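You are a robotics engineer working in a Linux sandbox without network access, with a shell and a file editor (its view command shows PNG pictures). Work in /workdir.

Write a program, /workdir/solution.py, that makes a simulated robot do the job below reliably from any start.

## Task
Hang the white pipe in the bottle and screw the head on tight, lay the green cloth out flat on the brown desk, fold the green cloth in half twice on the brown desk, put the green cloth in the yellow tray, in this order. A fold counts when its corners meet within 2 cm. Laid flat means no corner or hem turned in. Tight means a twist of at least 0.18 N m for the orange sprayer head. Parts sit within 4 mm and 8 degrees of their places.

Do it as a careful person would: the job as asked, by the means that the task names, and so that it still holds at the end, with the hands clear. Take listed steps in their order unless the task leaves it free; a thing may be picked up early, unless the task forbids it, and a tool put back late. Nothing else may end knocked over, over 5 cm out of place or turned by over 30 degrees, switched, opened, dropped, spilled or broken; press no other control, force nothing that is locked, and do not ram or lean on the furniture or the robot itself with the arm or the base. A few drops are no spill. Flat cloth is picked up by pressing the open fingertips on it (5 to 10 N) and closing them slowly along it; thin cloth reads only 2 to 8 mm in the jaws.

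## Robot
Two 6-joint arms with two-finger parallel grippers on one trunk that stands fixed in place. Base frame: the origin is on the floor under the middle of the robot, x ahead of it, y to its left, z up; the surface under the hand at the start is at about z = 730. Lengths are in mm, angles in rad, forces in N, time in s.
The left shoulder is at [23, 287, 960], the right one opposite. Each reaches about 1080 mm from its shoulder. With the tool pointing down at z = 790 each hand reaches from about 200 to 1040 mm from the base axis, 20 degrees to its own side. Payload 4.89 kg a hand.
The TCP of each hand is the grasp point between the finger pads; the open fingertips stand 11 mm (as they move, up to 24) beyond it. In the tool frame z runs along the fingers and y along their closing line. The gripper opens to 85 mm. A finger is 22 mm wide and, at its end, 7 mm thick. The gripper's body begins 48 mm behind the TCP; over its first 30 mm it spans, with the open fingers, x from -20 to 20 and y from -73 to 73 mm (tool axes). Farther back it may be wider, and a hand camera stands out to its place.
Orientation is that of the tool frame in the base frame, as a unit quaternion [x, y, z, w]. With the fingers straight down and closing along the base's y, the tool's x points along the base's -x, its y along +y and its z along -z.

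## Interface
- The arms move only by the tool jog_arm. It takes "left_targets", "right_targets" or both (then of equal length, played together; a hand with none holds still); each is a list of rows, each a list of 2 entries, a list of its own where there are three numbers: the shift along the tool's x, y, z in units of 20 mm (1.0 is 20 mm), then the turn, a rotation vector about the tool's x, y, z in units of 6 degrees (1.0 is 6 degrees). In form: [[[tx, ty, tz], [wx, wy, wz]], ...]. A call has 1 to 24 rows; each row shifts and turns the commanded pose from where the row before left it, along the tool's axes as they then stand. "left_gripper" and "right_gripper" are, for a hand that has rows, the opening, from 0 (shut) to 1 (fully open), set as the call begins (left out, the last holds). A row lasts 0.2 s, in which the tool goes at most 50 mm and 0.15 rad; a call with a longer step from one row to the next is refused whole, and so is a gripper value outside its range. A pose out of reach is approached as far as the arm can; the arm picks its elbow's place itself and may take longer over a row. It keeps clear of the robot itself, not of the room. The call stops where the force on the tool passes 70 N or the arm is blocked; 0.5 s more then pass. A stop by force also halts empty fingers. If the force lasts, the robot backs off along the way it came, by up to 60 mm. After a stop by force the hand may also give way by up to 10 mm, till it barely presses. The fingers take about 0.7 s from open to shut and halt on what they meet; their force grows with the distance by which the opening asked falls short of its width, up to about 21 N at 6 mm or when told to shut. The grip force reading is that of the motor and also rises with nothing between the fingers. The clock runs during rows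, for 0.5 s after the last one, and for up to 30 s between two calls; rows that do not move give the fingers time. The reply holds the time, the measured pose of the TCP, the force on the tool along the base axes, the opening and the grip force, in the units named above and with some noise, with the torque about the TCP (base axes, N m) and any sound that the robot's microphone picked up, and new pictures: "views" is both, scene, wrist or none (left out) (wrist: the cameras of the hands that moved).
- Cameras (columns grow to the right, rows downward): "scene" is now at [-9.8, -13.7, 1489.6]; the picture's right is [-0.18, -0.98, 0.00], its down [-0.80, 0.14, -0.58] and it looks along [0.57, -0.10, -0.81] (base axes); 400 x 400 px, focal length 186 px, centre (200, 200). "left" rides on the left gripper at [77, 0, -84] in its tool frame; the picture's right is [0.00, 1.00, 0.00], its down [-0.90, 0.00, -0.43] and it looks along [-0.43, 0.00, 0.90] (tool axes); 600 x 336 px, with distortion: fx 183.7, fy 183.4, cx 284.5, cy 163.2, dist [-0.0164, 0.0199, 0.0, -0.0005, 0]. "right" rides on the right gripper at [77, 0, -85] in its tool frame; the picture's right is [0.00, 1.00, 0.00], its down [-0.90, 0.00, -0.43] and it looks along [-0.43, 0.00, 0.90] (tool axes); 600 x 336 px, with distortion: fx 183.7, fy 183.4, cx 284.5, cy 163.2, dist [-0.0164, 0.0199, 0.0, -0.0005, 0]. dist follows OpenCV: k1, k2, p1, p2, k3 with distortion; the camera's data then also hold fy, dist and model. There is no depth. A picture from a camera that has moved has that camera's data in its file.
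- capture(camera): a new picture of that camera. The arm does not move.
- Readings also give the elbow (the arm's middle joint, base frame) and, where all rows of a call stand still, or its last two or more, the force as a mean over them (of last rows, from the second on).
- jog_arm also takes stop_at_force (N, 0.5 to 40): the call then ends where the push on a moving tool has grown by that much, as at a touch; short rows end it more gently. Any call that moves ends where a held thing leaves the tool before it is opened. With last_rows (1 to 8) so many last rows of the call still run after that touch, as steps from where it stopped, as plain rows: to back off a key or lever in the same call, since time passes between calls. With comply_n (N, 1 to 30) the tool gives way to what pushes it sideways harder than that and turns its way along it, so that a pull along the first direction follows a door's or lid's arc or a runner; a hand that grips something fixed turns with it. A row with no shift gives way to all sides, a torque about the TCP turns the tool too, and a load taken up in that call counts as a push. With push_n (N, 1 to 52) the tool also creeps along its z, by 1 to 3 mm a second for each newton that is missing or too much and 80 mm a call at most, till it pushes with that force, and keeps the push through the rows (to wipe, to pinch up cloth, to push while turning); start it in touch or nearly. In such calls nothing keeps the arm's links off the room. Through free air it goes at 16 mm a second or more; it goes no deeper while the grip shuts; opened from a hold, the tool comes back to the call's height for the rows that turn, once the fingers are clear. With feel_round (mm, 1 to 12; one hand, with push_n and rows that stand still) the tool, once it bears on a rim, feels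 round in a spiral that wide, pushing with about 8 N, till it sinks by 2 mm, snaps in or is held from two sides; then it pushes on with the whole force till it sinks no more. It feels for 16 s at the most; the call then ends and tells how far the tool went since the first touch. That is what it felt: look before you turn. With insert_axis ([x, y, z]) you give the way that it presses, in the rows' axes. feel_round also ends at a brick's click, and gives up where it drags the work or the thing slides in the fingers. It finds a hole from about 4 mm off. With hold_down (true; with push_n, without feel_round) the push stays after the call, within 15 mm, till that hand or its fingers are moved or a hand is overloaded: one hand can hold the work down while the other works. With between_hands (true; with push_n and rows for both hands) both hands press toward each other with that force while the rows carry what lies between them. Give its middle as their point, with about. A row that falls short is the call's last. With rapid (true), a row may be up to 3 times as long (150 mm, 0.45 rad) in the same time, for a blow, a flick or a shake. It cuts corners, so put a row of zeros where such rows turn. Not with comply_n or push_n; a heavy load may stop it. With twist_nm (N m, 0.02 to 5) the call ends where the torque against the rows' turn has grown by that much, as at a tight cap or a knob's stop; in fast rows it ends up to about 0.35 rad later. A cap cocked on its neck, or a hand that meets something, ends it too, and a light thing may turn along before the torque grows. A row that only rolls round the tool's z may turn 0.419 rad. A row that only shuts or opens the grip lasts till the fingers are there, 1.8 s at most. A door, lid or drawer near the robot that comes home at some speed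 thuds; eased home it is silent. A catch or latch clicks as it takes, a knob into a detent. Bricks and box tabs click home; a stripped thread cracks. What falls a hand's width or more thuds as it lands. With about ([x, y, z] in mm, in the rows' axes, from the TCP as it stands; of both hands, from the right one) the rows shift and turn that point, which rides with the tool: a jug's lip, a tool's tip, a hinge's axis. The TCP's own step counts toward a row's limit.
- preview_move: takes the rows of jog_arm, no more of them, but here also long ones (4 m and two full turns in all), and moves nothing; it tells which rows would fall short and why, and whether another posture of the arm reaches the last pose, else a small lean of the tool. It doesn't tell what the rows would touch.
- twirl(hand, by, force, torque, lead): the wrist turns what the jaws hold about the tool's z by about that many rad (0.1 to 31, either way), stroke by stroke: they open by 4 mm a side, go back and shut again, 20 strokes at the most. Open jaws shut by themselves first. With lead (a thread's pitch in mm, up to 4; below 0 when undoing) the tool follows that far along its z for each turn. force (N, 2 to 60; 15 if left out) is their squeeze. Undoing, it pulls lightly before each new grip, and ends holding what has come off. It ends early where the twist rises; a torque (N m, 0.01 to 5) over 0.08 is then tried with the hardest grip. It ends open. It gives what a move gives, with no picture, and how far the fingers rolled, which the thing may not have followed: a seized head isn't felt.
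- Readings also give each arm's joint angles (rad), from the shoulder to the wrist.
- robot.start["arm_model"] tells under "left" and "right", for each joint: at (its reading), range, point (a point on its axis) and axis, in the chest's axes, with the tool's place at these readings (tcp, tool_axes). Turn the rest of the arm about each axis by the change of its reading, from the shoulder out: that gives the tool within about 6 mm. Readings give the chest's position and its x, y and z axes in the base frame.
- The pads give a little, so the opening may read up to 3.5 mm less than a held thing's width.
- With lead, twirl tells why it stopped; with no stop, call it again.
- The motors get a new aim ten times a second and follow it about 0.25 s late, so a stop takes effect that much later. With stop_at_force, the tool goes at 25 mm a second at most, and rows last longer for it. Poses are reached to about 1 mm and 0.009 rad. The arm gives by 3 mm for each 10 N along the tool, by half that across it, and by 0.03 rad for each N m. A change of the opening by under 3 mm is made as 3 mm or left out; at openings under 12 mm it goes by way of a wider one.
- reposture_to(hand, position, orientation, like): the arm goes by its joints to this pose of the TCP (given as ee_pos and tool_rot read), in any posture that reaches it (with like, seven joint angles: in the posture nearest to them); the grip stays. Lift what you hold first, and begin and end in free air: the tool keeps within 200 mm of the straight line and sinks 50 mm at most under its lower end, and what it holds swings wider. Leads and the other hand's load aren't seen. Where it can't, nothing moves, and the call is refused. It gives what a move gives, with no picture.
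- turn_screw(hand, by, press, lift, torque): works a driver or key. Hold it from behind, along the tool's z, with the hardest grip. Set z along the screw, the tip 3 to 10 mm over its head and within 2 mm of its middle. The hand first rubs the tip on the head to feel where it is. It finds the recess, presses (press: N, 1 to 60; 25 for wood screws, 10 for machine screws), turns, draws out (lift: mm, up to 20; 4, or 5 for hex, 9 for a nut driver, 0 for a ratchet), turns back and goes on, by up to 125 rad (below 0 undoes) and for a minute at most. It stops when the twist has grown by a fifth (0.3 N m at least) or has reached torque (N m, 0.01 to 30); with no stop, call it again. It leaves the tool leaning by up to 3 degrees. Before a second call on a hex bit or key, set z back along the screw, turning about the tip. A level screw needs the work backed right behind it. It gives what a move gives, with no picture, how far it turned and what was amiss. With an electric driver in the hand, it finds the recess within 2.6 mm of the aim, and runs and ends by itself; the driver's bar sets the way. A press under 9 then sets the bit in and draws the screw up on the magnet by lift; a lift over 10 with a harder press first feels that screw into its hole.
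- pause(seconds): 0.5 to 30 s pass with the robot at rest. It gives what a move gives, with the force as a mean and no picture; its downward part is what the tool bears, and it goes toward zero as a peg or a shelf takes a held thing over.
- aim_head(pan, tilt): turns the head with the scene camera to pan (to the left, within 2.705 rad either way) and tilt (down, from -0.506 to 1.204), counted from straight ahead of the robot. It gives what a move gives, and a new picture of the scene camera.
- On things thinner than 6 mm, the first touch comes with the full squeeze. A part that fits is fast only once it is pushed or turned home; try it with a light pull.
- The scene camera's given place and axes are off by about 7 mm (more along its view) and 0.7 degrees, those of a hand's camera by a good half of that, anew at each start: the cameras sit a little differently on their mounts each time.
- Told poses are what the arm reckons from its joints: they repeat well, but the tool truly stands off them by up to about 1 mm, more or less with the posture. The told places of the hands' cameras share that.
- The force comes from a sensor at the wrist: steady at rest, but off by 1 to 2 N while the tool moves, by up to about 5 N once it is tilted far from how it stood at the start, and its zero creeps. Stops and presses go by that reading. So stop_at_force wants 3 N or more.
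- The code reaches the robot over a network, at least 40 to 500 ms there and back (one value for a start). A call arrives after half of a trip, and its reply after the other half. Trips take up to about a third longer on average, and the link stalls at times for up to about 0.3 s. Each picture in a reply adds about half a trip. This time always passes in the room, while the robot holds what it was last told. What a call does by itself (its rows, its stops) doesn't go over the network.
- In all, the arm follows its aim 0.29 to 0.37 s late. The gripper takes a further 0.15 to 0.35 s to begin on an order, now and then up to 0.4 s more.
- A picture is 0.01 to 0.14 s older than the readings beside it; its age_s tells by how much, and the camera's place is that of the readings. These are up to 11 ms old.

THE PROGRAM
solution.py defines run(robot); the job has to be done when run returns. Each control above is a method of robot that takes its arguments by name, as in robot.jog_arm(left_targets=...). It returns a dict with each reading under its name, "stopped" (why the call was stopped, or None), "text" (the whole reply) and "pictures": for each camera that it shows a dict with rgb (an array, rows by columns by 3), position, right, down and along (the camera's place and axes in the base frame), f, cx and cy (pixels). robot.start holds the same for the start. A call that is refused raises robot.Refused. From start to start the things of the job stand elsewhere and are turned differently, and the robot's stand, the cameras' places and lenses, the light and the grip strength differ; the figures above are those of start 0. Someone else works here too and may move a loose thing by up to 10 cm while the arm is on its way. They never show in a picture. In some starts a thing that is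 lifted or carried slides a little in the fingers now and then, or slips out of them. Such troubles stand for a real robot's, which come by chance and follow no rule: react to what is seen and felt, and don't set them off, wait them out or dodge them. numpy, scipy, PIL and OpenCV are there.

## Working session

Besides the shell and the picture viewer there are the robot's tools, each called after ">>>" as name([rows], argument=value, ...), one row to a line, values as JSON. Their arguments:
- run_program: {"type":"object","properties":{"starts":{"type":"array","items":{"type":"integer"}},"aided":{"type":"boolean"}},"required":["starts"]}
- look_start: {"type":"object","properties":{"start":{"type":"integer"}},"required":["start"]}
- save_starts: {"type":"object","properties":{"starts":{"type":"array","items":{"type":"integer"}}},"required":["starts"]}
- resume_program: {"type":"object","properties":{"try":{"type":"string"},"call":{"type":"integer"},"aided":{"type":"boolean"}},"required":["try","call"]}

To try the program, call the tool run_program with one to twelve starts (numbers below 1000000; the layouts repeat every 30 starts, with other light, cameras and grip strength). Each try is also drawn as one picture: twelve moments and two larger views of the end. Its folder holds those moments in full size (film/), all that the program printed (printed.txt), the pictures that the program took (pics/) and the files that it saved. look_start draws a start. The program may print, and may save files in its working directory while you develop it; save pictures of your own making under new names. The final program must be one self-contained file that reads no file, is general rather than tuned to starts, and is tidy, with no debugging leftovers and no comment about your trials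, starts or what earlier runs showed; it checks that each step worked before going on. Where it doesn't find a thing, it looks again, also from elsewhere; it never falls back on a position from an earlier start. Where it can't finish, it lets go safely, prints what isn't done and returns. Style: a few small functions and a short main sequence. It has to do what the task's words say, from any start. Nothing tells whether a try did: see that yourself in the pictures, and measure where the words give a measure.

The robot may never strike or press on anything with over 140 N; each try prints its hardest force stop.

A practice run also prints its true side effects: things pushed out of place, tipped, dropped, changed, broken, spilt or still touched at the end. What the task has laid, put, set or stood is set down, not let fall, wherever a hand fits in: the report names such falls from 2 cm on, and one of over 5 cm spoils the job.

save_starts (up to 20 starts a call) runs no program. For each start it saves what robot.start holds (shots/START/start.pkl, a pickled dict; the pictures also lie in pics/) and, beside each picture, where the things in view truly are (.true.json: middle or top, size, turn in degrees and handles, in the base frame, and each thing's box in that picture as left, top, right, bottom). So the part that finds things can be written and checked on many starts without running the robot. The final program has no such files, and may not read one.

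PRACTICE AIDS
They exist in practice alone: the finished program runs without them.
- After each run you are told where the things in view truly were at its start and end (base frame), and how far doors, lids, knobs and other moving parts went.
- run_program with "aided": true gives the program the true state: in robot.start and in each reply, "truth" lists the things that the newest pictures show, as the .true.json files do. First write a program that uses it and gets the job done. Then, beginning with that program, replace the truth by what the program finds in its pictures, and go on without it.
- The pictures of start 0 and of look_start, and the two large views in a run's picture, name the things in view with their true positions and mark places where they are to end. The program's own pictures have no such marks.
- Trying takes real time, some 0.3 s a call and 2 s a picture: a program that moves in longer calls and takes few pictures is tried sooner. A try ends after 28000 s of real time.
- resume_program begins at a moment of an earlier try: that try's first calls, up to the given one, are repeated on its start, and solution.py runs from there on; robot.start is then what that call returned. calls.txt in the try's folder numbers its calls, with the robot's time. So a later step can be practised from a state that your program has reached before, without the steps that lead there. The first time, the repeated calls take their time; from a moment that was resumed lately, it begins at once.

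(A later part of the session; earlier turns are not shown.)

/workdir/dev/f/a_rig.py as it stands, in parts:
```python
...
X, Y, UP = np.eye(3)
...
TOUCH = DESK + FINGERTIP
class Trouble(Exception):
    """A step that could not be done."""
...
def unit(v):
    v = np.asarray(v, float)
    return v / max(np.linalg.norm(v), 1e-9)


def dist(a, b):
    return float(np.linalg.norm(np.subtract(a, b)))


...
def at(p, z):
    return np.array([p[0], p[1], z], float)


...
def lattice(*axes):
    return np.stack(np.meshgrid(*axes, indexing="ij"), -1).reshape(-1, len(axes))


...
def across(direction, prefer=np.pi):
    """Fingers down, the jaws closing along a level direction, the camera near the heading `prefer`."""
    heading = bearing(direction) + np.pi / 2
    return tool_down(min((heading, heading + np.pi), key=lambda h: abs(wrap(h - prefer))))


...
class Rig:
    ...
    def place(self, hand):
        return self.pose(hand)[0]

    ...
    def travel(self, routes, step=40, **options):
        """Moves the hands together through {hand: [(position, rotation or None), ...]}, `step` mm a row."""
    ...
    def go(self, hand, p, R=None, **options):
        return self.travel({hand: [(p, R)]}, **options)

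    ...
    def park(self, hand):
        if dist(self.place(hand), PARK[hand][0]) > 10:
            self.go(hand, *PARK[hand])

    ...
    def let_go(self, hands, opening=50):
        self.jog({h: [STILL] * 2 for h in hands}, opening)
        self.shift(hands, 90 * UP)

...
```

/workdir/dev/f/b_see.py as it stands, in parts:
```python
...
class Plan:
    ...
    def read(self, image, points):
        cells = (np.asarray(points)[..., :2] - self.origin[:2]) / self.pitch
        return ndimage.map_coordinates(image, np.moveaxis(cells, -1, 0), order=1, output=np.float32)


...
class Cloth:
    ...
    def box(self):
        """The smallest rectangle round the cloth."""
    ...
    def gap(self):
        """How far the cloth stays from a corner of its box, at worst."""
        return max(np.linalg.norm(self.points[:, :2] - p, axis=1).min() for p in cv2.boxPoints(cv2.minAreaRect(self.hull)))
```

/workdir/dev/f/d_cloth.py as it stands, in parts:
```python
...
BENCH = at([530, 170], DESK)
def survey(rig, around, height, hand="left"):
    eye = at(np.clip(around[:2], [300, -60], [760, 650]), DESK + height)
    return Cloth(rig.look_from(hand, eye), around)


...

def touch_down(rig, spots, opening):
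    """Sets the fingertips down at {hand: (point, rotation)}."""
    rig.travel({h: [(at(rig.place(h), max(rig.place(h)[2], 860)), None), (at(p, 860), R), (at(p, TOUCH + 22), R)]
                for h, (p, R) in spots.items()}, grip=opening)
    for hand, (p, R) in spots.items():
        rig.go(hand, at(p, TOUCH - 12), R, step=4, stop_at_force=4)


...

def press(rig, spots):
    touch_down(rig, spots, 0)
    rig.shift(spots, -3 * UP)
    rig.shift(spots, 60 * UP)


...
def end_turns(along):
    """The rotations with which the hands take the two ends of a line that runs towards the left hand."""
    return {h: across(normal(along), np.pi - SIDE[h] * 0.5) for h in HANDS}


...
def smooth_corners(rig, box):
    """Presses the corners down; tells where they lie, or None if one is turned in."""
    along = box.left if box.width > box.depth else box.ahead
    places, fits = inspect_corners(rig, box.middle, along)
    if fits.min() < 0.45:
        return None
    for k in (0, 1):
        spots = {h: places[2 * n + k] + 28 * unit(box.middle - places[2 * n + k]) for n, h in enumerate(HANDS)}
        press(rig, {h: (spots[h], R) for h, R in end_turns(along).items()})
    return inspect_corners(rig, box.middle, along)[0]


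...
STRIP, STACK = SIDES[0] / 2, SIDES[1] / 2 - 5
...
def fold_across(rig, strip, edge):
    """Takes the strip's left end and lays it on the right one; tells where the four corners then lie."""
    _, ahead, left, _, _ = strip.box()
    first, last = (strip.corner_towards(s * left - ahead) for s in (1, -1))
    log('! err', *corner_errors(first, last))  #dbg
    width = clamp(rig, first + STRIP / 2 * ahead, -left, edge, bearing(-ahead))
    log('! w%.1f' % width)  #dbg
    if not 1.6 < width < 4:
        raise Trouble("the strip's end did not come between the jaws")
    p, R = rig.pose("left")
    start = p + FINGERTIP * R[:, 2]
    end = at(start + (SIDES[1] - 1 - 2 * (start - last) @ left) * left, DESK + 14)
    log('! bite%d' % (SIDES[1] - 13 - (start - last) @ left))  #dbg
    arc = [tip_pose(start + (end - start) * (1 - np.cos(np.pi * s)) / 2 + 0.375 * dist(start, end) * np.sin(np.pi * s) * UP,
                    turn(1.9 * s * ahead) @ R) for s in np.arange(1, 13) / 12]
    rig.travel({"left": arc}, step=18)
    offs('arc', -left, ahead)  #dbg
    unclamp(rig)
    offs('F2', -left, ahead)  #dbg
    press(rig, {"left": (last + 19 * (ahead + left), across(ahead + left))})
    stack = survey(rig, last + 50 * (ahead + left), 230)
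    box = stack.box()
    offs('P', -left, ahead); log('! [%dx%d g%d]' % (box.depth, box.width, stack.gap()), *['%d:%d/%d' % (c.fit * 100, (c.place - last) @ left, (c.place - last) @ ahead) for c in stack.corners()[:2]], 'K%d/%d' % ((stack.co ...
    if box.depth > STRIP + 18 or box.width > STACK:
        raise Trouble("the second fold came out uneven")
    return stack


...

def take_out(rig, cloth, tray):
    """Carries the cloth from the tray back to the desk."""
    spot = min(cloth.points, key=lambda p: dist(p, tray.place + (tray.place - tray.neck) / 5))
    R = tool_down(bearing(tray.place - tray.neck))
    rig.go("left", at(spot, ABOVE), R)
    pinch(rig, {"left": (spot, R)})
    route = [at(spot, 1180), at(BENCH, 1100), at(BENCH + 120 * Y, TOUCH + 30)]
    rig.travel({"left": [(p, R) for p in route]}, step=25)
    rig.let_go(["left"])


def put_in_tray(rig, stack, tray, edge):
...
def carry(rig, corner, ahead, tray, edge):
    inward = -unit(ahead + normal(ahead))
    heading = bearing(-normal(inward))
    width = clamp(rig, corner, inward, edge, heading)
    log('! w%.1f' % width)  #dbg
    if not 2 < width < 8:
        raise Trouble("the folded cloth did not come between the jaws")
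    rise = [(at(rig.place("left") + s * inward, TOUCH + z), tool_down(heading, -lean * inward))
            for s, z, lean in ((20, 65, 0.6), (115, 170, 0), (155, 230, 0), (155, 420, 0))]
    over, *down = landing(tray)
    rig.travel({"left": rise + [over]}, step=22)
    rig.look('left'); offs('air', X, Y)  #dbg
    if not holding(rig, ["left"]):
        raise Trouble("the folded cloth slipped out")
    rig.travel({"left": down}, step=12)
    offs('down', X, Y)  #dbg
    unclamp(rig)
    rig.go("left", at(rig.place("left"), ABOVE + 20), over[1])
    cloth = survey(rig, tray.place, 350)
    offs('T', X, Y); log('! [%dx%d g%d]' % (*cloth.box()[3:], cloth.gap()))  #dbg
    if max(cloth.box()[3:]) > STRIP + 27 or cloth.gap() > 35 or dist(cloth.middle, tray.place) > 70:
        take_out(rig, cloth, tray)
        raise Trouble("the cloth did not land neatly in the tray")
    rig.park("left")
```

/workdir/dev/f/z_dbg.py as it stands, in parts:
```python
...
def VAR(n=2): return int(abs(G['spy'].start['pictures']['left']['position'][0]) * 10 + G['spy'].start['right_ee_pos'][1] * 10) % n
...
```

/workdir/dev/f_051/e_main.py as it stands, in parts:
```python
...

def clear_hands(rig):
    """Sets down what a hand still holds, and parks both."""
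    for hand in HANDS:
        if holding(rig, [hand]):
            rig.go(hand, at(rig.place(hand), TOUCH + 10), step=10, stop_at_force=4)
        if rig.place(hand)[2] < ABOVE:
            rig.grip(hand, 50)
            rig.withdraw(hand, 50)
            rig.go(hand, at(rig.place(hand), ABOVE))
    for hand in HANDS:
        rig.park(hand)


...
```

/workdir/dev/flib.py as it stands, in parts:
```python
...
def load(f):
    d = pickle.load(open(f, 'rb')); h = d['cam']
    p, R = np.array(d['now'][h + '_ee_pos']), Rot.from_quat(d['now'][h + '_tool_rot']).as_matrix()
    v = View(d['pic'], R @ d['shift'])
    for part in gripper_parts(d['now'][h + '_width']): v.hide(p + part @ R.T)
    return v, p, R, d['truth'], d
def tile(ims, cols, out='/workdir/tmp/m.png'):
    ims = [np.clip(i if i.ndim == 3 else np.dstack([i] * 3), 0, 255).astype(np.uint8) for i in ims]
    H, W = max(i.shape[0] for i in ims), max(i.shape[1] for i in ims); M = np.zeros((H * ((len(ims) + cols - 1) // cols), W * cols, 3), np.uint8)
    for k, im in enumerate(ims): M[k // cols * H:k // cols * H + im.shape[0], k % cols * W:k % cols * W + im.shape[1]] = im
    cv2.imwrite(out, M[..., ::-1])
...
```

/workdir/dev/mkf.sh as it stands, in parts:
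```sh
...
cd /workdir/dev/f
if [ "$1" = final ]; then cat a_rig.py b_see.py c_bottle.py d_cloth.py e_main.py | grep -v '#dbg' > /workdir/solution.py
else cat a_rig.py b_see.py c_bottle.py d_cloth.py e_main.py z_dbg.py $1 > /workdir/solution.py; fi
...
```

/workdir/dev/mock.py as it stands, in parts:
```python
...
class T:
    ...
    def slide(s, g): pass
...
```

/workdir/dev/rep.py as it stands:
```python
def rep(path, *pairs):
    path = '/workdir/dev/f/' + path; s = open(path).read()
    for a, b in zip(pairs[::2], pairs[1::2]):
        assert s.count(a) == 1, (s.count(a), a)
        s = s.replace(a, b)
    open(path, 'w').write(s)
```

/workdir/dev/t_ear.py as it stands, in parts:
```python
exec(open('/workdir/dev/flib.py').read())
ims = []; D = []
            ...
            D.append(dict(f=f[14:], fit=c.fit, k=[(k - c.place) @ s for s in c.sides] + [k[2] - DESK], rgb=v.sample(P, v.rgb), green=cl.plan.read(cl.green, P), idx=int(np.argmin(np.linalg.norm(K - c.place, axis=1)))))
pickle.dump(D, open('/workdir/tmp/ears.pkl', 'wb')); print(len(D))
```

View /workdir/tmp/m.png

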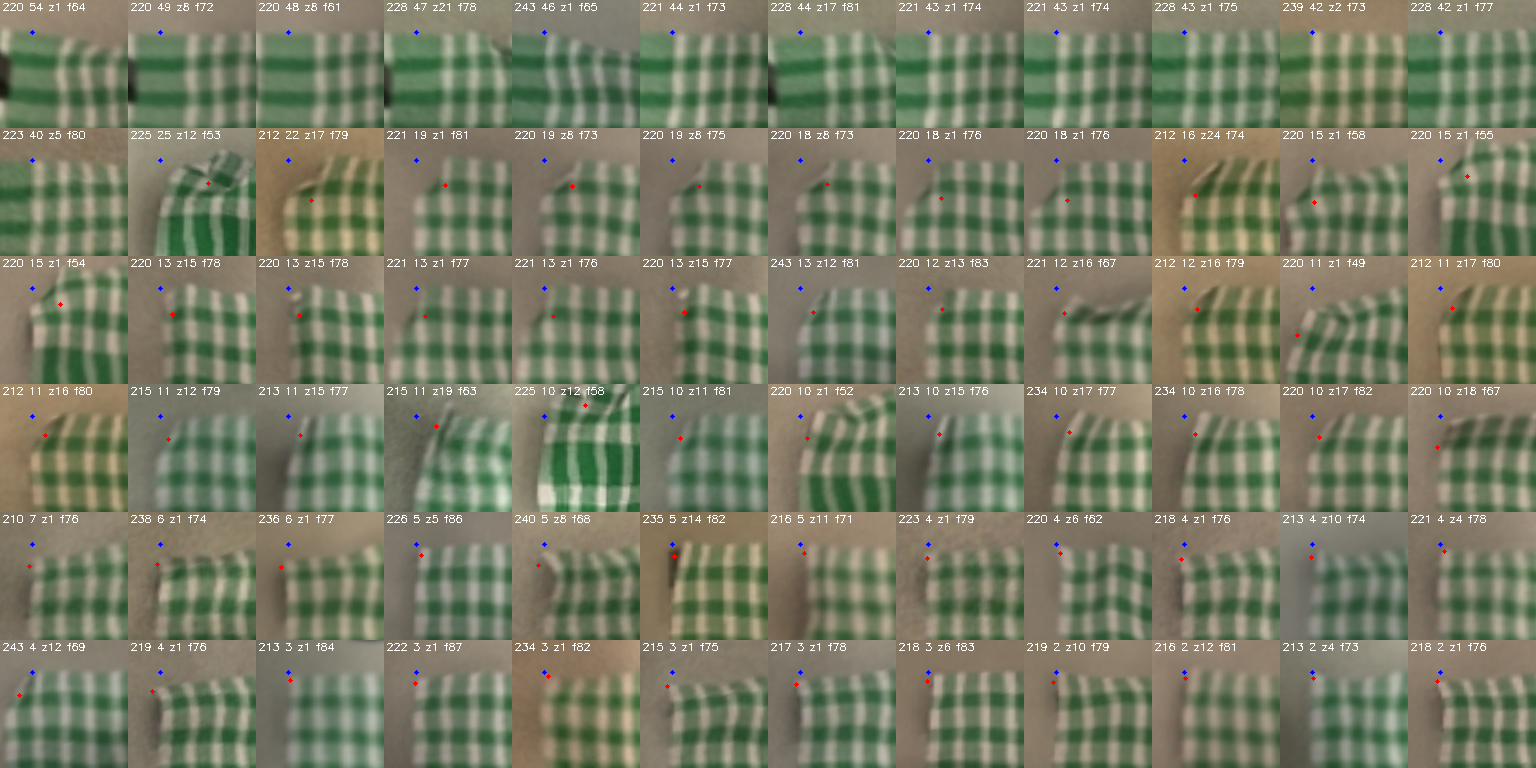

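```bash
cd /workdir/dev; cat > t_ear3.py <<'E'
exec(open('/workdir/dev/flib.py').read())
D = [d for d in pickle.load(open('/workdir/tmp/ears.pkl', 'rb')) if (d['k'][0] + d['k'][1]) / 1.414 < 35]
g = lattice(np.arange(-16, 48, .5), np.arange(-16, 48, .5)).reshape(128, 128, 2); u, v = g[..., 0], g[..., 1]
def chamfer(d, t):
    m = d['green'] > t
    if not (m & (v > 25)).any() or not (m & (u > 25)).any(): return 99
    return (u + v)[m].min() - u[m & (v > 20) & (v < 40)].min() - v[m & (u > 25) & (u < 40)].min()
def tipgreen(d):
    G = d['green']; a = G[(u > 2) & (u < 10) & (v > 3) & (v < 13)].mean(); b = G[(u > 18.3) & (u < 26.3) & (v > 16.5) & (v < 26.5)].mean()
    return a / b
ear = np.array([(d['k'][0] + d['k'][1]) / 1.414 for d in D])
for name, f in [('c.2', lambda d: chamfer(d, .2)), ('c.3', lambda d: chamfer(d, .3)), ('c.4', lambda d: chamfer(d, .4)), ('tip', lambda d: -100 * tipgreen(d))]:
    x = np.array([f(d) for d in D]); print(name)
    for lo, hi in (-20, 4), (4, 7), (7, 10), (10, 13), (13, 17), (17, 40):
        s = (ear >= lo) & (ear < hi); print('  ', lo, hi, s.sum(), np.percentile(x[s], [0, 10, 50, 90, 97, 100]))
x = np.array([chamfer(d, .3) for d in D]); ims = []
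for i in np.argsort(-x)[:72]:
    d = D[i]; im = d['rgb'].astype(np.float32); im = np.ascontiguousarray(np.clip(im * 115 / np.median(im), 0, 255).astype(np.uint8))
    cv2.circle(im, (int(d['k'][1] * 2 + 32), int(d['k'][0] * 2 + 32)), 2, (255, 0, 0), -1); cv2.circle(im, (32, 32), 2, (0, 0, 255), -1)
    cv2.putText(im, '%s e%d z%d c%d t%d' % (d['f'][9:12], ear[i], d['k'][2], x[i], tipgreen(d) * 100), (2, 10), 0, .33, (255, 255, 255)); ims.append(im)
tile(ims, 12)
E
python3 t_ear3.py
```

```text
c.2
   -20 4 362 [-0.5  5.5  7.5 10.  14.5 21. ]
   4 7 155 [ 3.   7.   9.5 13.  17.7 24. ]
   7 10 54 [ 2.5  7.7 13.2 18.4 19.1 22.5]
   10 13 17 [ 9.  11.2 15.5 20.3 22.5 23.5]
   13 17 10 [ 7.   7.  16.5 17.8 19.7 20.5]
   17 40 8 [18.  18.  18.5 22.6 22.9 23. ]
c.3
   -20 4 362 [-3.   4.   5.5  8.5 13.2 20.5]
   4 7 155 [ 0.5  5.   8.  12.  15.8 25. ]
   7 10 54 [ 0.5  7.3 11.8 16.7 18.2 21. ]
   10 13 17 [ 7.   9.1 13.  18.2 20.5 21. ]
   13 17 10 [ 6.   7.3 14.5 16.6 17.6 18. ]
   17 40 8 [15.  15.  16.8 20.1 20.4 20.5]
c.4
   -20 4 362 [-4.5  2.   5.   9.5 12.6 20. ]
   4 7 155 [ 0.   4.   6.   9.5 13.9 23. ]
   7 10 54 [ 0.   5.   8.5 13.4 16.6 19. ]
   10 13 17 [ 6.   7.3 11.5 15.7 19.3 19.5]
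   13 17 10 [ 5.5  5.5 11.  18.6 19.2 19.5]
   17 40 8 [10.  10.3 12.8 19.6 19.9 20. ]
tip
   -20 4 362 [-158.6  -91.6  -73.1  -51.3  -37.4  -19. ]
   4 7 155 [-113.4  -77.7  -50.9  -20.3   -7.5    0.7]
   7 10 54 [-86.1 -54.4 -31.6 -10.2  -3.6   4.4]
   10 13 17 [-55.6 -40.3 -28.9 -13.7  -2.    7.1]
   13 17 10 [-122.3 -116.5  -72.7  -15.2   -3.8    1.1]
   17 40 8 [-107.4  -99.     1.1    5.6    6.5    6.9]
```

View /workdir/tmp/m.png

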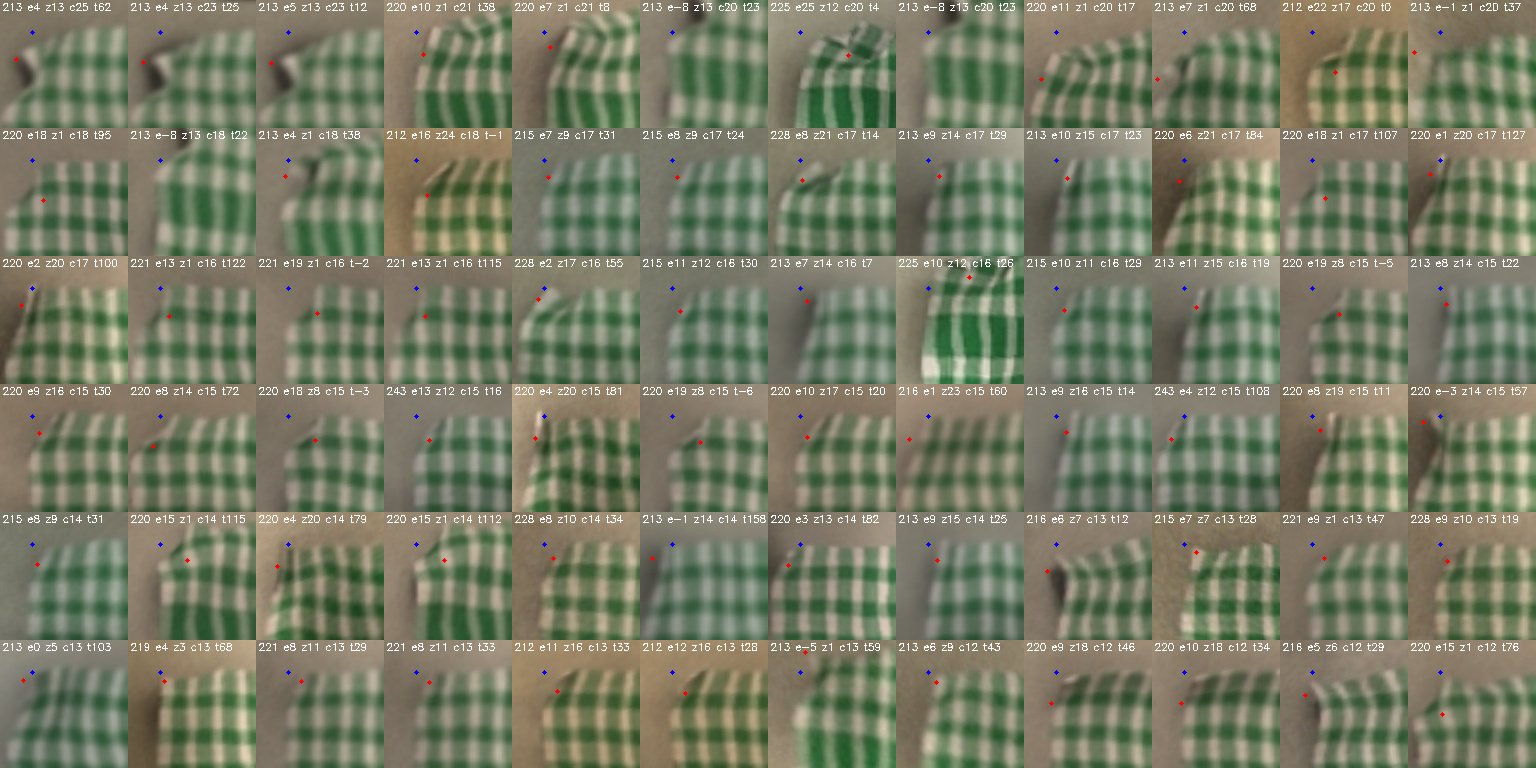

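```bash
cd /workdir/dev; cat hist.py; python3 hist.py 049 | cut -c1-900 | head -60
```

```text
#!/usr/bin/env python3
"""hist.py run [starts]: which own corner each pinch took, and the diagonals at each flat survey"""
import sys,glob,re,json,numpy as np
for r in sorted(glob.glob(f'/workdir/runs/{sys.argv[1]}_start*'), key=lambda r: int(r.split('start')[1])):
    s=r.split('start')[1]
    if len(sys.argv)>2 and s not in sys.argv[2].split(','): continue
    K=None; out=[]; pend=[]; K0=None
    for l in open(r+'/log.txt'):
        m=re.search(r'cloth (\[\[.*?\]\]) ([\d.]+)',l)
        if m and l.strip().startswith('='): K=np.array(json.loads(m.group(1)),float)
        if l.startswith('#') and ' pinch<' in l and 'push_n' in l and K is not None and 'fold_l' not in l:
            for h,p in re.findall(r' ([lr]) (\[[^\]]*\]) F',l):
                p=np.array(json.loads(p)); k=np.argmin(np.linalg.norm(K[:,:2]-p[:2],axis=1)); pend.append('%s%d(%d)'%(h,k,np.linalg.norm(K[k,:2]-p[:2])))
        if l.startswith('! p') and not l.startswith('! pd') and pend: out.append(''.join(pend)+':'+l[3:].strip()); pend=[]
        if l.startswith('! S'): out.append('S')
        if l.startswith('! [') and '] o' in l:
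            t=l[2:].strip()
            if int(t.split(' o')[-1] or 0)>=93: out.append('{%s d%d/%d z%s}'%(t.split()[1],np.linalg.norm((K[0]-K[2])[:2]),np.linalg.norm((K[1]-K[3])[:2]),','.join(str(int(z-730)) for z in K[:,2])))
        if l.startswith('! |'): out.append('FOLD')
        if l.startswith('! brush'): out.append('brush')
    print(s,' '.join(out)); print()
210 l3(24):2.8 r1(71):2.8 S r0(25):1.9 S {g17 d390/395 z11,5,19,1} {g12 d402/408 z10,5,12,1} brush FOLD S l3(21):2.5 r1(17):1.9 S {g14 d401/409 z16,1,5,1} {g11 d406/416 z15,1,4,1} brush FOLD S l2(23):2.5 r1(17):1.6 S {g13 d408/408 z16,1,3,1} {g11 d412/415 z16,1,2,1} FOLD S

211 

212 l3(21):4.0 r1(56):3.5 S r0(25):2.9 S l1(22):10.8 r0(24):2.9 S {g28 d413/353 z1,1,1,1} {g29 d417/357 z1,1,1,1} l2(29):2.4 r3(26):2.4 S {g25 d410/379 z6,35,16,7} {g9 d414/403 z6,24,14,7} FOLD S l3(28):2.4 r1(10):2.0 S {g13 d410/401 z2,15,2,7} {g10 d418/408 z2,16,1,6} FOLD S l3(26):2.4 r1(8):2.0 S {g10 d416/403 z2,15,1,5} {g9 d420/407 z2,15,1,5} FOLD S

213 l3(22):2.9 r1(70):2.9 S r2(22):2.9 S {g19 d408/398 z9,1,1,1} {g14 d413/412 z5,1,1,1} brush brush l0(24):2.9 r1(26):2.4 S {g26 d412/360 z4,1,1,1} {g25 d417/367 z4,2,1,1} l0(25):2.4 r1(22):3.2 S l3(11):2.9 r2(26):2.9 S {g16 d400/385 z8,1,1,24} {g23 d415/381 z6,1,2,20} l0(23):2.4 r2(72):2.9 S r1(20):2.4 S {g23 d404/375 z1,1,1,10} {g23 d415/389 z1,1,1,12} l3(18):4.0 r2(25):2.4 S {g22 d417/388 z1,1,1,11} {g24 d420/392 z1,1,1,12} l3(18):3.2 r2(26):2.9 S l0(23):2.9 r1(22):2.9 S {g18 d415/392 z9,11,1,5} {g13 d420/399 z6,15,1,9} brush FOLD S l3(14):13.1 r1(15):3.2 S {g14 d412/397 z13,14,1,6} {g14 d416/403 z10,16,1,10} FOLD S l3(19):3.5 r1(16):2.4 S {g16 d416/394 z10,14,1,1} brush brush l2(29):2.4 r1(17):2.4 S {g24 d414/391 z1,3,13,13} {g21 d416/394 z1,3,13,13} l2(24):1.9 r1(22):11.5 S {g18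 d418/394 z1,5,9,13} {g18 d419/395 z2,5,9,13} brush brush l3(28):1.9 r1(50):2.4 S r2(25):2.4 S {g14 d404/

214 

215 l3(24):2.4 r1(70):1.9 S r0(26):3.1 S {g12 d405/391 z7,11,1,2} {g14 d409/404 z8,9,1,1} brush FOLD S l3(23):2.4 r1(12):2.4 S {g11 d409/391 z5,12,1,1} {g12 d415/402 z1,12,1,1} FOLD S l2(25):2.9 r1(13):2.9 S l3(88):2.9 r0(49):2.9 S r2(21):0.0 r0(37):0.0 r1(22):4.1 S l3(66):3.1 r1(44):1.9 S l3(76):2.4 r1(95):2.4 S l2(25):2.4 r1(10):9.1 S {g23 d414/387 z8,5,1,11} {g22 d417/393 z6,6,1,9} l3(26):2.4 r0(17):2.4 S l2(27):2.4 r1(40):1.9 S {g25 d397/381 z10,10,20,1} {g25 d410/391 z10,10,14,1} l2(24):3.1 r3(55):1.9 S r3(26):2.9 S {g21 d393/393 z2,5,20,1} {g21 d411/399 z1,7,19,1} brush FOLD S

216 l3(25):2.5 r1(107):2.5 S r0(24):2.5 S l3(34):2.8 r2(30):2.5 S l0(24):2.5 r1(22):2.8 S l3(22):1.6 r2(25):1.9 S {g15 d406/406 z9,11,1,10} {g12 d413/410 z8,11,3,11} brush FOLD S l1(22):2.5 r3(13):1.6 S {g36 d409/386 z8,7,1,17} {g14 d415/404 z7,7,1,18} brush FOLD S l1(20):2.5 r3(13):1.6 S {g11 d414/402 z8,6,1,23} {g11 d417/403 z6,6,1,23} brush brush l1(26):2.5 r2(25):2.8 S l1(21):4.0 r2(16):3.1 S l0(26):2.5 r2(59):4.3 S r3(24):2.5 S {g30 d364/412 z1,5,10,1} l1(24):1.6 r2(18):1.6 S {g11 d412/412 z2,8,10,1} {g11 d413/412 z1,8,10,1} FOLD S

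217 l3(25):2.3 r0(102):3.0 S r0(25):1.5 S {g19 d402/395 z1,2,1,1} {g11 d412/413 z1,2,1,1} FOLD S l3(24):2.7 r1(15):2.3 S {g11 d405/407 z1,1,1,1} {g11 d414/416 z1,1,1,1} brush FOLD S l3(26):2.3 r1(15):2.3 S {g11 d411/409 z1,1,1,1} {g9 d416/416 z1,1,1,1} FOLD S

218 l3(25):2.4 r1(66):2.9 S r0(25):2.4 S {g14 d395/400 z1,6,14,1} {g12 d410/412 z1,6,10,1} brush FOLD S l3(21):2.4 r1(13):2.4 S {g10 d409/408 z1,4,3,2} {g10 d415/415 z1,4,3,1} FOLD S l2(20):2.4 r1(9):2.4 S {g18 d399/404 z1,3,5,2} {g11 d416/415 z1,3,3,1} FOLD S

219 l3(26):2.4 r1(66):2.4 S r0(21):2.4 S {g12 d405/414 z14,1,8,1} brush brush l2(25):1.9 r1(22):2.4 S {g10 d409/408 z11,2,9,2} {g8 d414/413 z12,1,7,1} FOLD S l3(21):2.4 r1(16):1.9 S {g22 d401/383 z18,1,4,1} {g10 d409/414 z16,1,2,1} FOLD S l3(22):2.4 r0(17):2.4 S l3(87):2.4 r1(45):1.9 S r0(86):2.4 S l2(19):3.1 r1(20):1.6 S l3(20):1.9 r0(24):2.4 S {g24 d405/370 z18,1,1,1} {g24 d411/369 z16,1,1,1} l3(21):2.4 r0(17):2.4 S {g30 d404/366 z12,1,1,1} {g25 d410/370 z16,1,1,1} l2(24):5.2 r0(69):1.9 S r3(24):2.4 S l1(10):2.9 r0(28):2.4 S {g14 d404/391 z1,1,1,7} {g13 d417/406 z2,1,1,3} FOLD S

220 l3(30):3.2 r1(65):4.0 S r2(39):0.0 r1(77):8.4 S r2(38):0.0 r1(19):2.4 S r1(46):2.4 S l2(24):2.4 r1(7):2.4 S l2(22):2.4 r1(0):2.8 S l3(6):2.0 r0(19):2.8 S {g26 d415/371 z1,19,8,11} {g21 d419/382 z1,18,8,15} l2(25):1.6 r1(32):2.4 S r3(16):2.4 S {g16 d415/391 z2,13,11,16} {g14 d419/389 z2,13,9,21} brush brush l1(16):2.4 r0(30):2.0 S {g16 d411/383 z2,16,6,21} {g13 d416/392 z6,15,6,20} brush brush l2(23):2.4 r3(14):2.0 S l1(17):2.8 r0(25):2.4 S {g16 d418/376 z1,1,6,1} FOLD S l3(19):2.4 r1(12):2.4 S l3(35):3.6 r0(25):0.0 l2(23):2.4 r1(17):2.4 S {g20 d410/386 z1,1,1,1} l3(15):3.6 r1(85):2.0 S r2(24):2.0 S {g20 d398/384 z1,1,14,3} {g18 d403/393 z1,1,14,1} brush brush l0(26):2.4 r1(24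):2.4 S {g14 d409/389 z8,1,6,1} {g11 d413/408 z7,1,5,1} brush FOLD S l0(20):3.2 r3(15):2.4 S l0(103):1.6 r3(16):2.4 S l1(32):3.6 r3(19):2.0 S r3(81):2.8 S l0(25):2.4 r2(19):2.0 S r2(23):2.4 S l0(81):2.4 r3(53):2.

221 l3(25):10.7 r1(40):4.3 S r2(25):2.3 S {g16 d414/393 z1,1,1,14} brush FOLD S l1(13):2.9 r2(17):2.0 S {g41 d413/352 z12,3,1,3} l0(14):2.3 r3(21):9.6 S {g13 d406/403 z17,11,3,7} {g11 d408/407 z16,11,4,7} brush FOLD S l1(12):2.3 r2(23):2.3 S l0(22):1.7 r3(26):2.0 S {g12 d415/400 z3,1,1,1} {g11 d418/405 z3,1,1,1} brush brush l0(17):2.3 r3(21):2.3 S {g16 d410/385 z6,1,1,1} {g14 d416/398 z4,1,1,1} brush FOLD S
```

```bash
cd /workdir/dev; cat > /tmp/e.py <<'E'
exec(open('/workdir/dev/rep.py').read())
rep('d_cloth.py',
'''def touch_down(rig, spots, opening):
    """Sets the fingertips down at {hand: (point, rotation)}."""
    rig.travel({h: [(at(rig.place(h), max(rig.place(h)[2], 860)), None), (at(p, 860), R), (at(p, TOUCH + 22), R)]
                for h, (p, R) in spots.items()}, grip=opening)
    for hand, (p, R) in spots.items():
        rig.go(hand, at(p, TOUCH - 12), R, step=4, stop_at_force=4)
''', '''def touch_down(rig, spots, opening, origin=None):
    """Sets the fingertips down at {hand: (point, rotation)}, at a slant if they are to come from an origin."""
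    lines = {h: (at(p, TOUCH), UP + (0 if origin is None else unit(origin - p)), R) for h, (p, R) in spots.items()}
    rig.travel({h: [(at(rig.place(h), max(rig.place(h)[2], 860)), None), (at(p + 22 * up, 860), R), (p + 22 * up, R)]
                for h, (p, up, R) in lines.items()}, grip=opening)
    for hand, (p, up, R) in lines.items():
        rig.go(hand, p - 12 * up, R, step=4, stop_at_force=4)
''',
'''def press(rig, spots):
    touch_down(rig, spots, 0)
''', '''def press(rig, spots, origin):
    """Presses corners down, stroking them away from an origin."""
    touch_down(rig, spots, 0, origin)
''',
'+ 28 * unit(box.middle', '+ 21 * unit(box.middle',
'press(rig, {h: (spots[h], R) for h, R in end_turns(along).items()})', 'press(rig, {h: (spots[h], R) for h, R in end_turns(along).items()}, box.middle)',
'across(ahead + left))})', 'across(ahead + left))}, None)',
'''def take_out(rig, cloth, tray):
    """Carries the cloth from the tray back to the desk."""
''', '''def take_out(rig, tray):
    """Carries the cloth back to the desk if it lies in the tray."""
    cloth = survey(rig, (3 * tray.place + BENCH) / 4, 400)
    if dist(cloth.middle, tray.place) > 120:
        return
''',
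'''    if max(cloth.box()[3:]) > STRIP + 27 or cloth.gap() > 35 or dist(cloth.middle, tray.place) > 70:
        take_out(rig, cloth, tray)
''', '''    if not G.get('forced') and VAR(4) == 0: G['forced'] = 1; raise Trouble('forced')  #dbg
    if max(cloth.box()[3:]) > STRIP + 9 or cloth.gap() > 24 or dist(cloth.middle, tray.place) > 70:
''')
rep('e_main.py', '''            clear_hands(rig)
            tray.slide(''', '''            clear_hands(rig)
            if tray.place[1] > -150:
                take_out(rig, tray)
            tray.slide(''')
rep('d_cloth.py', '''    rig.travel({"left": [(p, R) for p in route]}, step=25)
    rig.let_go(["left"])
''', '''    rig.travel({"left": [(p, R) for p in route]}, step=25)
    rig.let_go(["left"])
    rig.park("left")
''')
E
python3 /tmp/e.py; ./mkf.sh; cd /workdir/tmp; timeout 500 python3 ../dev/mock.py 2>&1 | tail -5
```

```text
1451 /workdir/solution.py
! s 
! > 
! w2.4
! slant0.00
lost sight of the cloth
```

>>> run_program(starts=[246,247,248,249,250,251,252,253,254,255,256,257], aided=true)

```text
start 246: the program ran to its end; ended at 1976 s after 897 calls; force stops 0; side effects: none; picture: runs/058_start246/film.png
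truly, at the start (base frame, mm): small bottle middle [437.0, -352.0, 809.0], turned -162.0 degrees; suction pipe middle [555.0, -257.0, 741.0], turned -162.0 degrees; orange sprayer head middle [421.0, -253.0, 764.0], turned -162.0 degrees; green cloth middle [584.0, 294.0, 752.0], its own corners [[612.0, 296.0, 731.0], [642.0, 221.0, 745.0], [592.0, 204.0, 731.0], [602.0, 397.0, 731.0]], 20% lying open; brown desk top [613.0, -45.0, 730.0], turned -90.0 degrees; round tray top [496.0, -275.0, 734.0], turned -162.0 degrees; yellow tray middle [496.0, -275.0, 756.0], turned -162.0 degrees
truly, at the end (base frame, mm): small bottle middle [432.0, -351.0, 809.0], turned -165.0 degrees; suction pipe middle [432.0, -351.0, 823.0], turned -68.0 degrees; orange sprayer head middle [420.0, -342.0, 902.0], turned -37.0 degrees; green cloth middle [400.0, 183.0, 741.0], its own corners [[406.0, 78.0, 731.0], [485.0, 62.0, 746.0], [470.0, 241.0, 757.0], [342.0, 237.0, 741.0]], 40% lying open; brown desk top [613.0, -45.0, 730.0], turned -90.0 degrees; round tray top [492.0, -274.0, 734.0], turned -163.0 degrees; yellow tray middle [492.0, -274.0, 756.0], turned -163.0 degrees
Not done from folding the cloth and putting it in the tray on: the cloth would not lie flat

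start 247: the program ran to its end; ended at 709 s after 303 calls; force stops 0; side effects: none; picture: runs/058_start247/film.png
truly, at the start (base frame, mm): small bottle middle [753.0, -465.0, 809.0], turned -93.0 degrees; suction pipe middle [706.0, -321.0, 741.0], turned -93.0 degrees; orange sprayer head middle [654.0, -444.0, 764.0], turned -93.0 degrees; green cloth middle [571.0, 212.0, 749.0], its own corners [[601.0, 203.0, 731.0], [627.0, 126.0, 739.0], [527.0, 196.0, 766.0], [609.0, 334.0, 732.0]], 23% lying open; brown desk top [663.0, -45.0, 730.0], turned -90.0 degrees; round tray top [702.0, -382.0, 734.0], turned -93.0 degrees; yellow tray middle [702.0, -382.0, 756.0], turned -93.0 degrees
truly, at the end (base frame, mm): small bottle middle [742.0, -466.0, 809.0], turned -95.0 degrees; orange sprayer head middle [753.0, -477.0, 902.0], turned 138.0 degrees; green cloth middle [697.0, -354.0, 738.0], its own corners [[618.0, -412.0, 738.0], [621.0, -411.0, 743.0], [617.0, -415.0, 735.0], [617.0, -411.0, 737.0]], 26% lying open; brown desk top [663.0, -45.0, 730.0], turned -90.0 degrees; round tray top [695.0, -381.0, 734.0], turned -95.0 degrees

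start 248: the program ran to its end; ended at 738 s after 324 calls; force stops 0; side effects: none; picture: runs/058_start248/film.png
truly, at the start (base frame, mm): small bottle middle [666.0, -435.0, 809.0], turned -93.0 degrees; suction pipe middle [618.0, -291.0, 741.0], turned -93.0 degrees; orange sprayer head middle [567.0, -415.0, 764.0], turned -93.0 degrees; green cloth middle [707.0, 222.0, 753.0], its own corners [[738.0, 220.0, 731.0], [760.0, 141.0, 742.0], [659.0, 180.0, 755.0], [739.0, 330.0, 732.0]], 21% lying open; brown desk top [713.0, -45.0, 730.0], turned -90.0 degrees; round tray top [615.0, -352.0, 734.0], turned -93.0 degrees; yellow tray middle [615.0, -352.0, 756.0], turned -93.0 degrees
truly, at the end (base frame, mm): small bottle middle [663.0, -433.0, 809.0], turned -94.0 degrees; orange sprayer head middle [675.0, -442.0, 902.0], turned 142.0 degrees; green cloth middle [606.0, -318.0, 738.0], its own corners [[530.0, -379.0, 739.0], [535.0, -375.0, 749.0], [535.0, -392.0, 735.0], [535.0, -385.0, 737.0]], 27% lying open; brown desk top [713.0, -45.0, 730.0], turned -90.0 degrees; round tray top [613.0, -348.0, 734.0], turned -93.0 degrees

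start 249: the program ran to its end; ended at 2307 s after 1002 calls; force stops 0; side effects: none; picture: runs/058_start249/film.png
truly, at the start (base frame, mm): small bottle middle [610.0, -424.0, 809.0], turned 165.0 degrees; suction pipe middle [761.0, -408.0, 741.0], turned 165.0 degrees; orange sprayer head middle [650.0, -331.0, 764.0], turned 165.0 degrees; green cloth middle [602.0, 219.0, 749.0], its own corners [[633.0, 225.0, 731.0], [660.0, 147.0, 740.0], [547.0, 193.0, 748.0], [613.0, 328.0, 731.0]], 22% lying open; brown desk top [613.0, -45.0, 730.0], turned -90.0 degrees; round tray top [701.0, -391.0, 734.0], turned 165.0 degrees; yellow tray middle [701.0, -391.0, 756.0], turned 165.0 degrees
truly, at the end (base frame, mm): small bottle middle [611.0, -423.0, 809.0], turned 162.0 degrees; suction pipe middle [611.0, -424.0, 823.0], turned -68.0 degrees; orange sprayer head middle [598.0, -414.0, 902.0], turned -38.0 degrees; green cloth middle [533.0, 376.0, 745.0], its own corners [[460.0, 471.0, 731.0], [497.0, 467.0, 731.0], [613.0, 328.0, 737.0], [541.0, 324.0, 740.0]], 27% lying open; brown desk top [613.0, -45.0, 730.0], turned -90.0 degrees; round tray top [703.0, -389.0, 734.0], turned 165.0 degrees
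Not done from folding the cloth and putting it in the tray on: the cloth would not lie flat

start 250: the program ran to its end; ended at 1935 s after 846 calls; force stops 0; side effects: none; picture: runs/058_start250/film.png
truly, at the start (base frame, mm): small bottle middle [441.0, -398.0, 809.0], turned 150.0 degrees; suction pipe middle [590.0, -422.0, 741.0], turned 150.0 degrees; orange sprayer head middle [504.0, -319.0, 764.0], turned 150.0 degrees; green cloth middle [635.0, 299.0, 753.0], its own corners [[689.0, 287.0, 731.0], [678.0, 207.0, 761.0], [588.0, 330.0, 731.0], [693.0, 386.0, 735.0]], 25% lying open; brown desk top [663.0, 5.0, 730.0], turned -90.0 degrees; round tray top [537.0, -390.0, 734.0], turned 150.0 degrees; yellow tray middle [537.0, -390.0, 756.0], turned 150.0 degrees
truly, at the end (base frame, mm): small bottle middle [438.0, -396.0, 809.0], turned 149.0 degrees; suction pipe middle [438.0, -396.0, 823.0], turned -65.0 degrees; orange sprayer head middle [425.0, -389.0, 902.0], turned -29.0 degrees; green cloth middle [560.0, -448.0, 761.0], its own corners [[533.0, -315.0, 741.0], [528.0, -331.0, 747.0], [573.0, -558.0, 780.0], [521.0, -513.0, 780.0]], 26% lying open; brown desk top [663.0, 5.0, 730.0], turned -90.0 degrees; round tray top [536.0, -389.0, 734.0], turned 149.0 degrees
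Not done from folding the cloth and putting it in the tray on: the cloth did not land neatly in the tray

start 251: the program ran to its end; ended at 707 s after 323 calls; force stops 0; side effects: none; picture: runs/058_start251/film.png
truly, at the start (base frame, mm): small bottle middle [690.0, -290.0, 809.0], turned -34.0 degrees; suction pipe middle [542.0, -256.0, 741.0], turned -34.0 degrees; orange sprayer head middle [622.0, -364.0, 764.0], turned -34.0 degrees; green cloth middle [595.0, 271.0, 751.0], its own corners [[631.0, 279.0, 733.0], [664.0, 188.0, 757.0], [587.0, 191.0, 731.0], [611.0, 375.0, 732.0]], 21% lying open; brown desk top [663.0, 5.0, 730.0], turned -90.0 degrees; round tray top [593.0, -291.0, 734.0], turned -34.0 degrees; yellow tray middle [593.0, -291.0, 756.0], turned -34.0 degrees
truly, at the end (base frame, mm): small bottle middle [689.0, -287.0, 809.0], turned -34.0 degrees; suction pipe middle [689.0, -287.0, 823.0], turned -45.0 degrees; orange sprayer head middle [702.0, -295.0, 902.0], turned 150.0 degrees; green cloth middle [565.0, -277.0, 738.0], its own corners [[582.0, -374.0, 738.0], [580.0, -370.0, 742.0], [585.0, -375.0, 735.0], [582.0, -376.0, 736.0]], 27% lying open; brown desk top [663.0, 5.0, 730.0], turned -90.0 degrees; round tray top [591.0, -288.0, 734.0], turned -34.0 degrees; yellow tray middle [591.0, -288.0, 756.0], turned -34.0 degrees

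start 252: the program ran to its end; ended at 1213 s after 485 calls; force stops 0; side effects: none; picture: runs/058_start252/film.png
truly, at the start (base frame, mm): small bottle middle [555.0, -285.0, 809.0], turned 81.0 degrees; suction pipe middle [586.0, -434.0, 741.0], turned 81.0 degrees; orange sprayer head middle [651.0, -317.0, 764.0], turned 81.0 degrees; green cloth middle [639.0, 293.0, 754.0], its own corners [[671.0, 287.0, 731.0], [678.0, 211.0, 742.0], [621.0, 201.0, 736.0], [672.0, 389.0, 736.0]], 20% lying open; brown desk top [713.0, -45.0, 730.0], turned -90.0 degrees; round tray top [597.0, -373.0, 734.0], turned 81.0 degrees; yellow tray middle [597.0, -373.0, 756.0], turned 81.0 degrees
truly, at the end (base frame, mm): small bottle middle [557.0, -284.0, 809.0], turned 79.0 degrees; suction pipe middle [556.0, -284.0, 823.0], turned -68.0 degrees; orange sprayer head middle [572.0, -289.0, 902.0], turned 161.0 degrees; green cloth middle [594.0, -401.0, 738.0], its own corners [[683.0, -356.0, 743.0], [674.0, -355.0, 750.0], [681.0, -351.0, 735.0], [662.0, -367.0, 742.0]], 27% lying open; brown desk top [713.0, -45.0, 730.0], turned -90.0 degrees; round tray top [597.0, -373.0, 734.0], turned 80.0 degrees

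start 253: the program ran to its end; ended at 739 s after 306 calls; force stops 0; side effects: none; picture: runs/058_start253/film.png
truly, at the start (base frame, mm): small bottle middle [652.0, -375.0, 809.0], turned 79.0 degrees; suction pipe middle [677.0, -525.0, 741.0], turned 79.0 degrees; orange sprayer head middle [747.0, -410.0, 764.0], turned 79.0 degrees; green cloth middle [632.0, 118.0, 747.0], its own corners [[664.0, 131.0, 731.0], [702.0, 34.0, 758.0], [634.0, 27.0, 731.0], [644.0, 222.0, 732.0]], 22% lying open; brown desk top [613.0, -145.0, 730.0], turned -90.0 degrees; round tray top [690.0, -465.0, 734.0], turned 79.0 degrees
truly, at the end (base frame, mm): small bottle middle [654.0, -377.0, 809.0], turned 74.0 degrees; orange sprayer head middle [669.0, -382.0, 902.0], turned 159.0 degrees; green cloth middle [689.0, -490.0, 741.0], its own corners [[772.0, -443.0, 740.0], [767.0, -446.0, 742.0], [772.0, -443.0, 735.0], [776.0, -445.0, 736.0]], 26% lying open; brown desk top [613.0, -145.0, 730.0], turned -90.0 degrees; round tray top [691.0, -466.0, 734.0], turned 78.0 degrees

start 254: the program ran to its end; ended at 679 s after 326 calls; force stops 0; side effects: none; picture: runs/058_start254/film.png
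truly, at the start (base frame, mm): small bottle middle [813.0, -188.0, 809.0], turned 10.0 degrees; suction pipe middle [682.0, -265.0, 741.0], turned 10.0 degrees; orange sprayer head middle [814.0, -289.0, 764.0], turned 10.0 degrees; green cloth middle [648.0, 342.0, 751.0], its own corners [[664.0, 322.0, 731.0], [677.0, 253.0, 740.0], [669.0, 350.0, 776.0], [697.0, 434.0, 731.0]], 23% lying open; brown desk top [713.0, 5.0, 730.0], turned -90.0 degrees; round tray top [743.0, -255.0, 734.0], turned 10.0 degrees; yellow tray middle [743.0, -255.0, 756.0], turned 10.0 degrees
truly, at the end (base frame, mm): small bottle middle [809.0, -186.0, 809.0], turned 11.0 degrees; orange sprayer head middle [823.0, -191.0, 902.0], turned 163.0 degrees; green cloth middle [709.0, -266.0, 738.0], its own corners [[791.0, -319.0, 743.0], [787.0, -318.0, 745.0], [794.0, -317.0, 735.0], [776.0, -308.0, 737.0]], 27% lying open; brown desk top [713.0, 5.0, 730.0], turned -90.0 degrees; round tray top [739.0, -254.0, 734.0], turned 10.0 degrees

start 255: the program ran to its end; ended at 1818 s after 792 calls; force stops 0; side effects: none; picture: runs/058_start255/film.png
truly, at the start (base frame, mm): small bottle middle [771.0, -363.0, 809.0], turned -34.0 degrees; suction pipe middle [623.0, -328.0, 741.0], turned -34.0 degrees; orange sprayer head middle [702.0, -437.0, 764.0], turned -34.0 degrees; green cloth middle [657.0, 350.0, 756.0], its own corners [[699.0, 347.0, 740.0], [696.0, 268.0, 737.0], [587.0, 325.0, 821.0], [729.0, 422.0, 732.0]], 20% lying open; brown desk top [713.0, 5.0, 730.0], turned -90.0 degrees; round tray top [674.0, -364.0, 734.0], turned -34.0 degrees; yellow tray middle [674.0, -364.0, 756.0], turned -34.0 degrees
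truly, at the end (base frame, mm): small bottle middle [774.0, -366.0, 809.0], turned -37.0 degrees; suction pipe middle [774.0, -366.0, 823.0], turned -45.0 degrees; orange sprayer head middle [787.0, -374.0, 902.0], turned 151.0 degrees; green cloth middle [643.0, -349.0, 745.0], its own corners [[661.0, -444.0, 740.0], [659.0, -437.0, 735.0], [660.0, -436.0, 745.0], [661.0, -436.0, 744.0]], 24% lying open; brown desk top [713.0, 5.0, 730.0], turned -90.0 degrees; round tray top [674.0, -364.0, 734.0], turned -35.0 degrees

start 256: the program ran to its end; ended at 622 s after 306 calls; force stops 0; side effects: none; picture: runs/058_start256/film.png
truly, at the start (base frame, mm): small bottle middle [575.0, -209.0, 809.0], turned 53.0 degrees; suction pipe middle [532.0, -354.0, 741.0], turned 53.0 degrees; orange sprayer head middle [645.0, -282.0, 764.0], turned 53.0 degrees; green cloth middle [589.0, 210.0, 751.0], its own corners [[639.0, 219.0, 738.0], [649.0, 124.0, 746.0], [570.0, 116.0, 731.0], [620.0, 317.0, 732.0]], 25% lying open; brown desk top [663.0, -95.0, 730.0], turned -90.0 degrees; round tray top [570.0, -306.0, 734.0], turned 53.0 degrees; yellow tray middle [570.0, -306.0, 756.0], turned 53.0 degrees
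truly, at the end (base frame, mm): small bottle middle [574.0, -211.0, 809.0], turned 51.0 degrees; orange sprayer head middle [589.0, -216.0, 902.0], turned 162.0 degrees; green cloth middle [553.0, -335.0, 741.0], its own corners [[649.0, -332.0, 738.0], [645.0, -332.0, 740.0], [645.0, -331.0, 735.0], [649.0, -333.0, 737.0]], 26% lying open; brown desk top [663.0, -95.0, 730.0], turned -90.0 degrees; round tray top [568.0, -309.0, 734.0], turned 51.0 degrees; yellow tray middle [568.0, -309.0, 756.0], turned 51.0 degrees

start 257: the program ran to its end; ended at 1698 s after 665 calls; force stops 0; side effects: none; picture: runs/058_start257/film.png
truly, at the start (base frame, mm): small bottle middle [739.0, -345.0, 809.0], turned 75.0 degrees; suction pipe middle [755.0, -495.0, 741.0], turned 75.0 degrees; orange sprayer head middle [832.0, -385.0, 764.0], turned 75.0 degrees; green cloth middle [645.0, 241.0, 753.0], its own corners [[684.0, 232.0, 735.0], [671.0, 153.0, 751.0], [582.0, 179.0, 767.0], [693.0, 342.0, 732.0]], 23% lying open; brown desk top [663.0, -95.0, 730.0], turned -90.0 degrees; round tray top [772.0, -436.0, 734.0], turned 75.0 degrees
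truly, at the end (base frame, mm): small bottle middle [730.0, -344.0, 809.0], turned 76.0 degrees; orange sprayer head middle [745.0, -348.0, 902.0], turned 165.0 degrees; green cloth middle [742.0, -468.0, 748.0], its own corners [[843.0, -413.0, 735.0], [850.0, -424.0, 744.0], [851.0, -422.0, 749.0], [650.0, -510.0, 779.0]], 27% lying open; brown desk top [663.0, -95.0, 730.0], turned -90.0 degrees; round tray top [766.0, -434.0, 734.0], turned 77.0 degrees
Not done from folding the cloth and putting it in the tray on: the cloth did not land neatly in the tray
```

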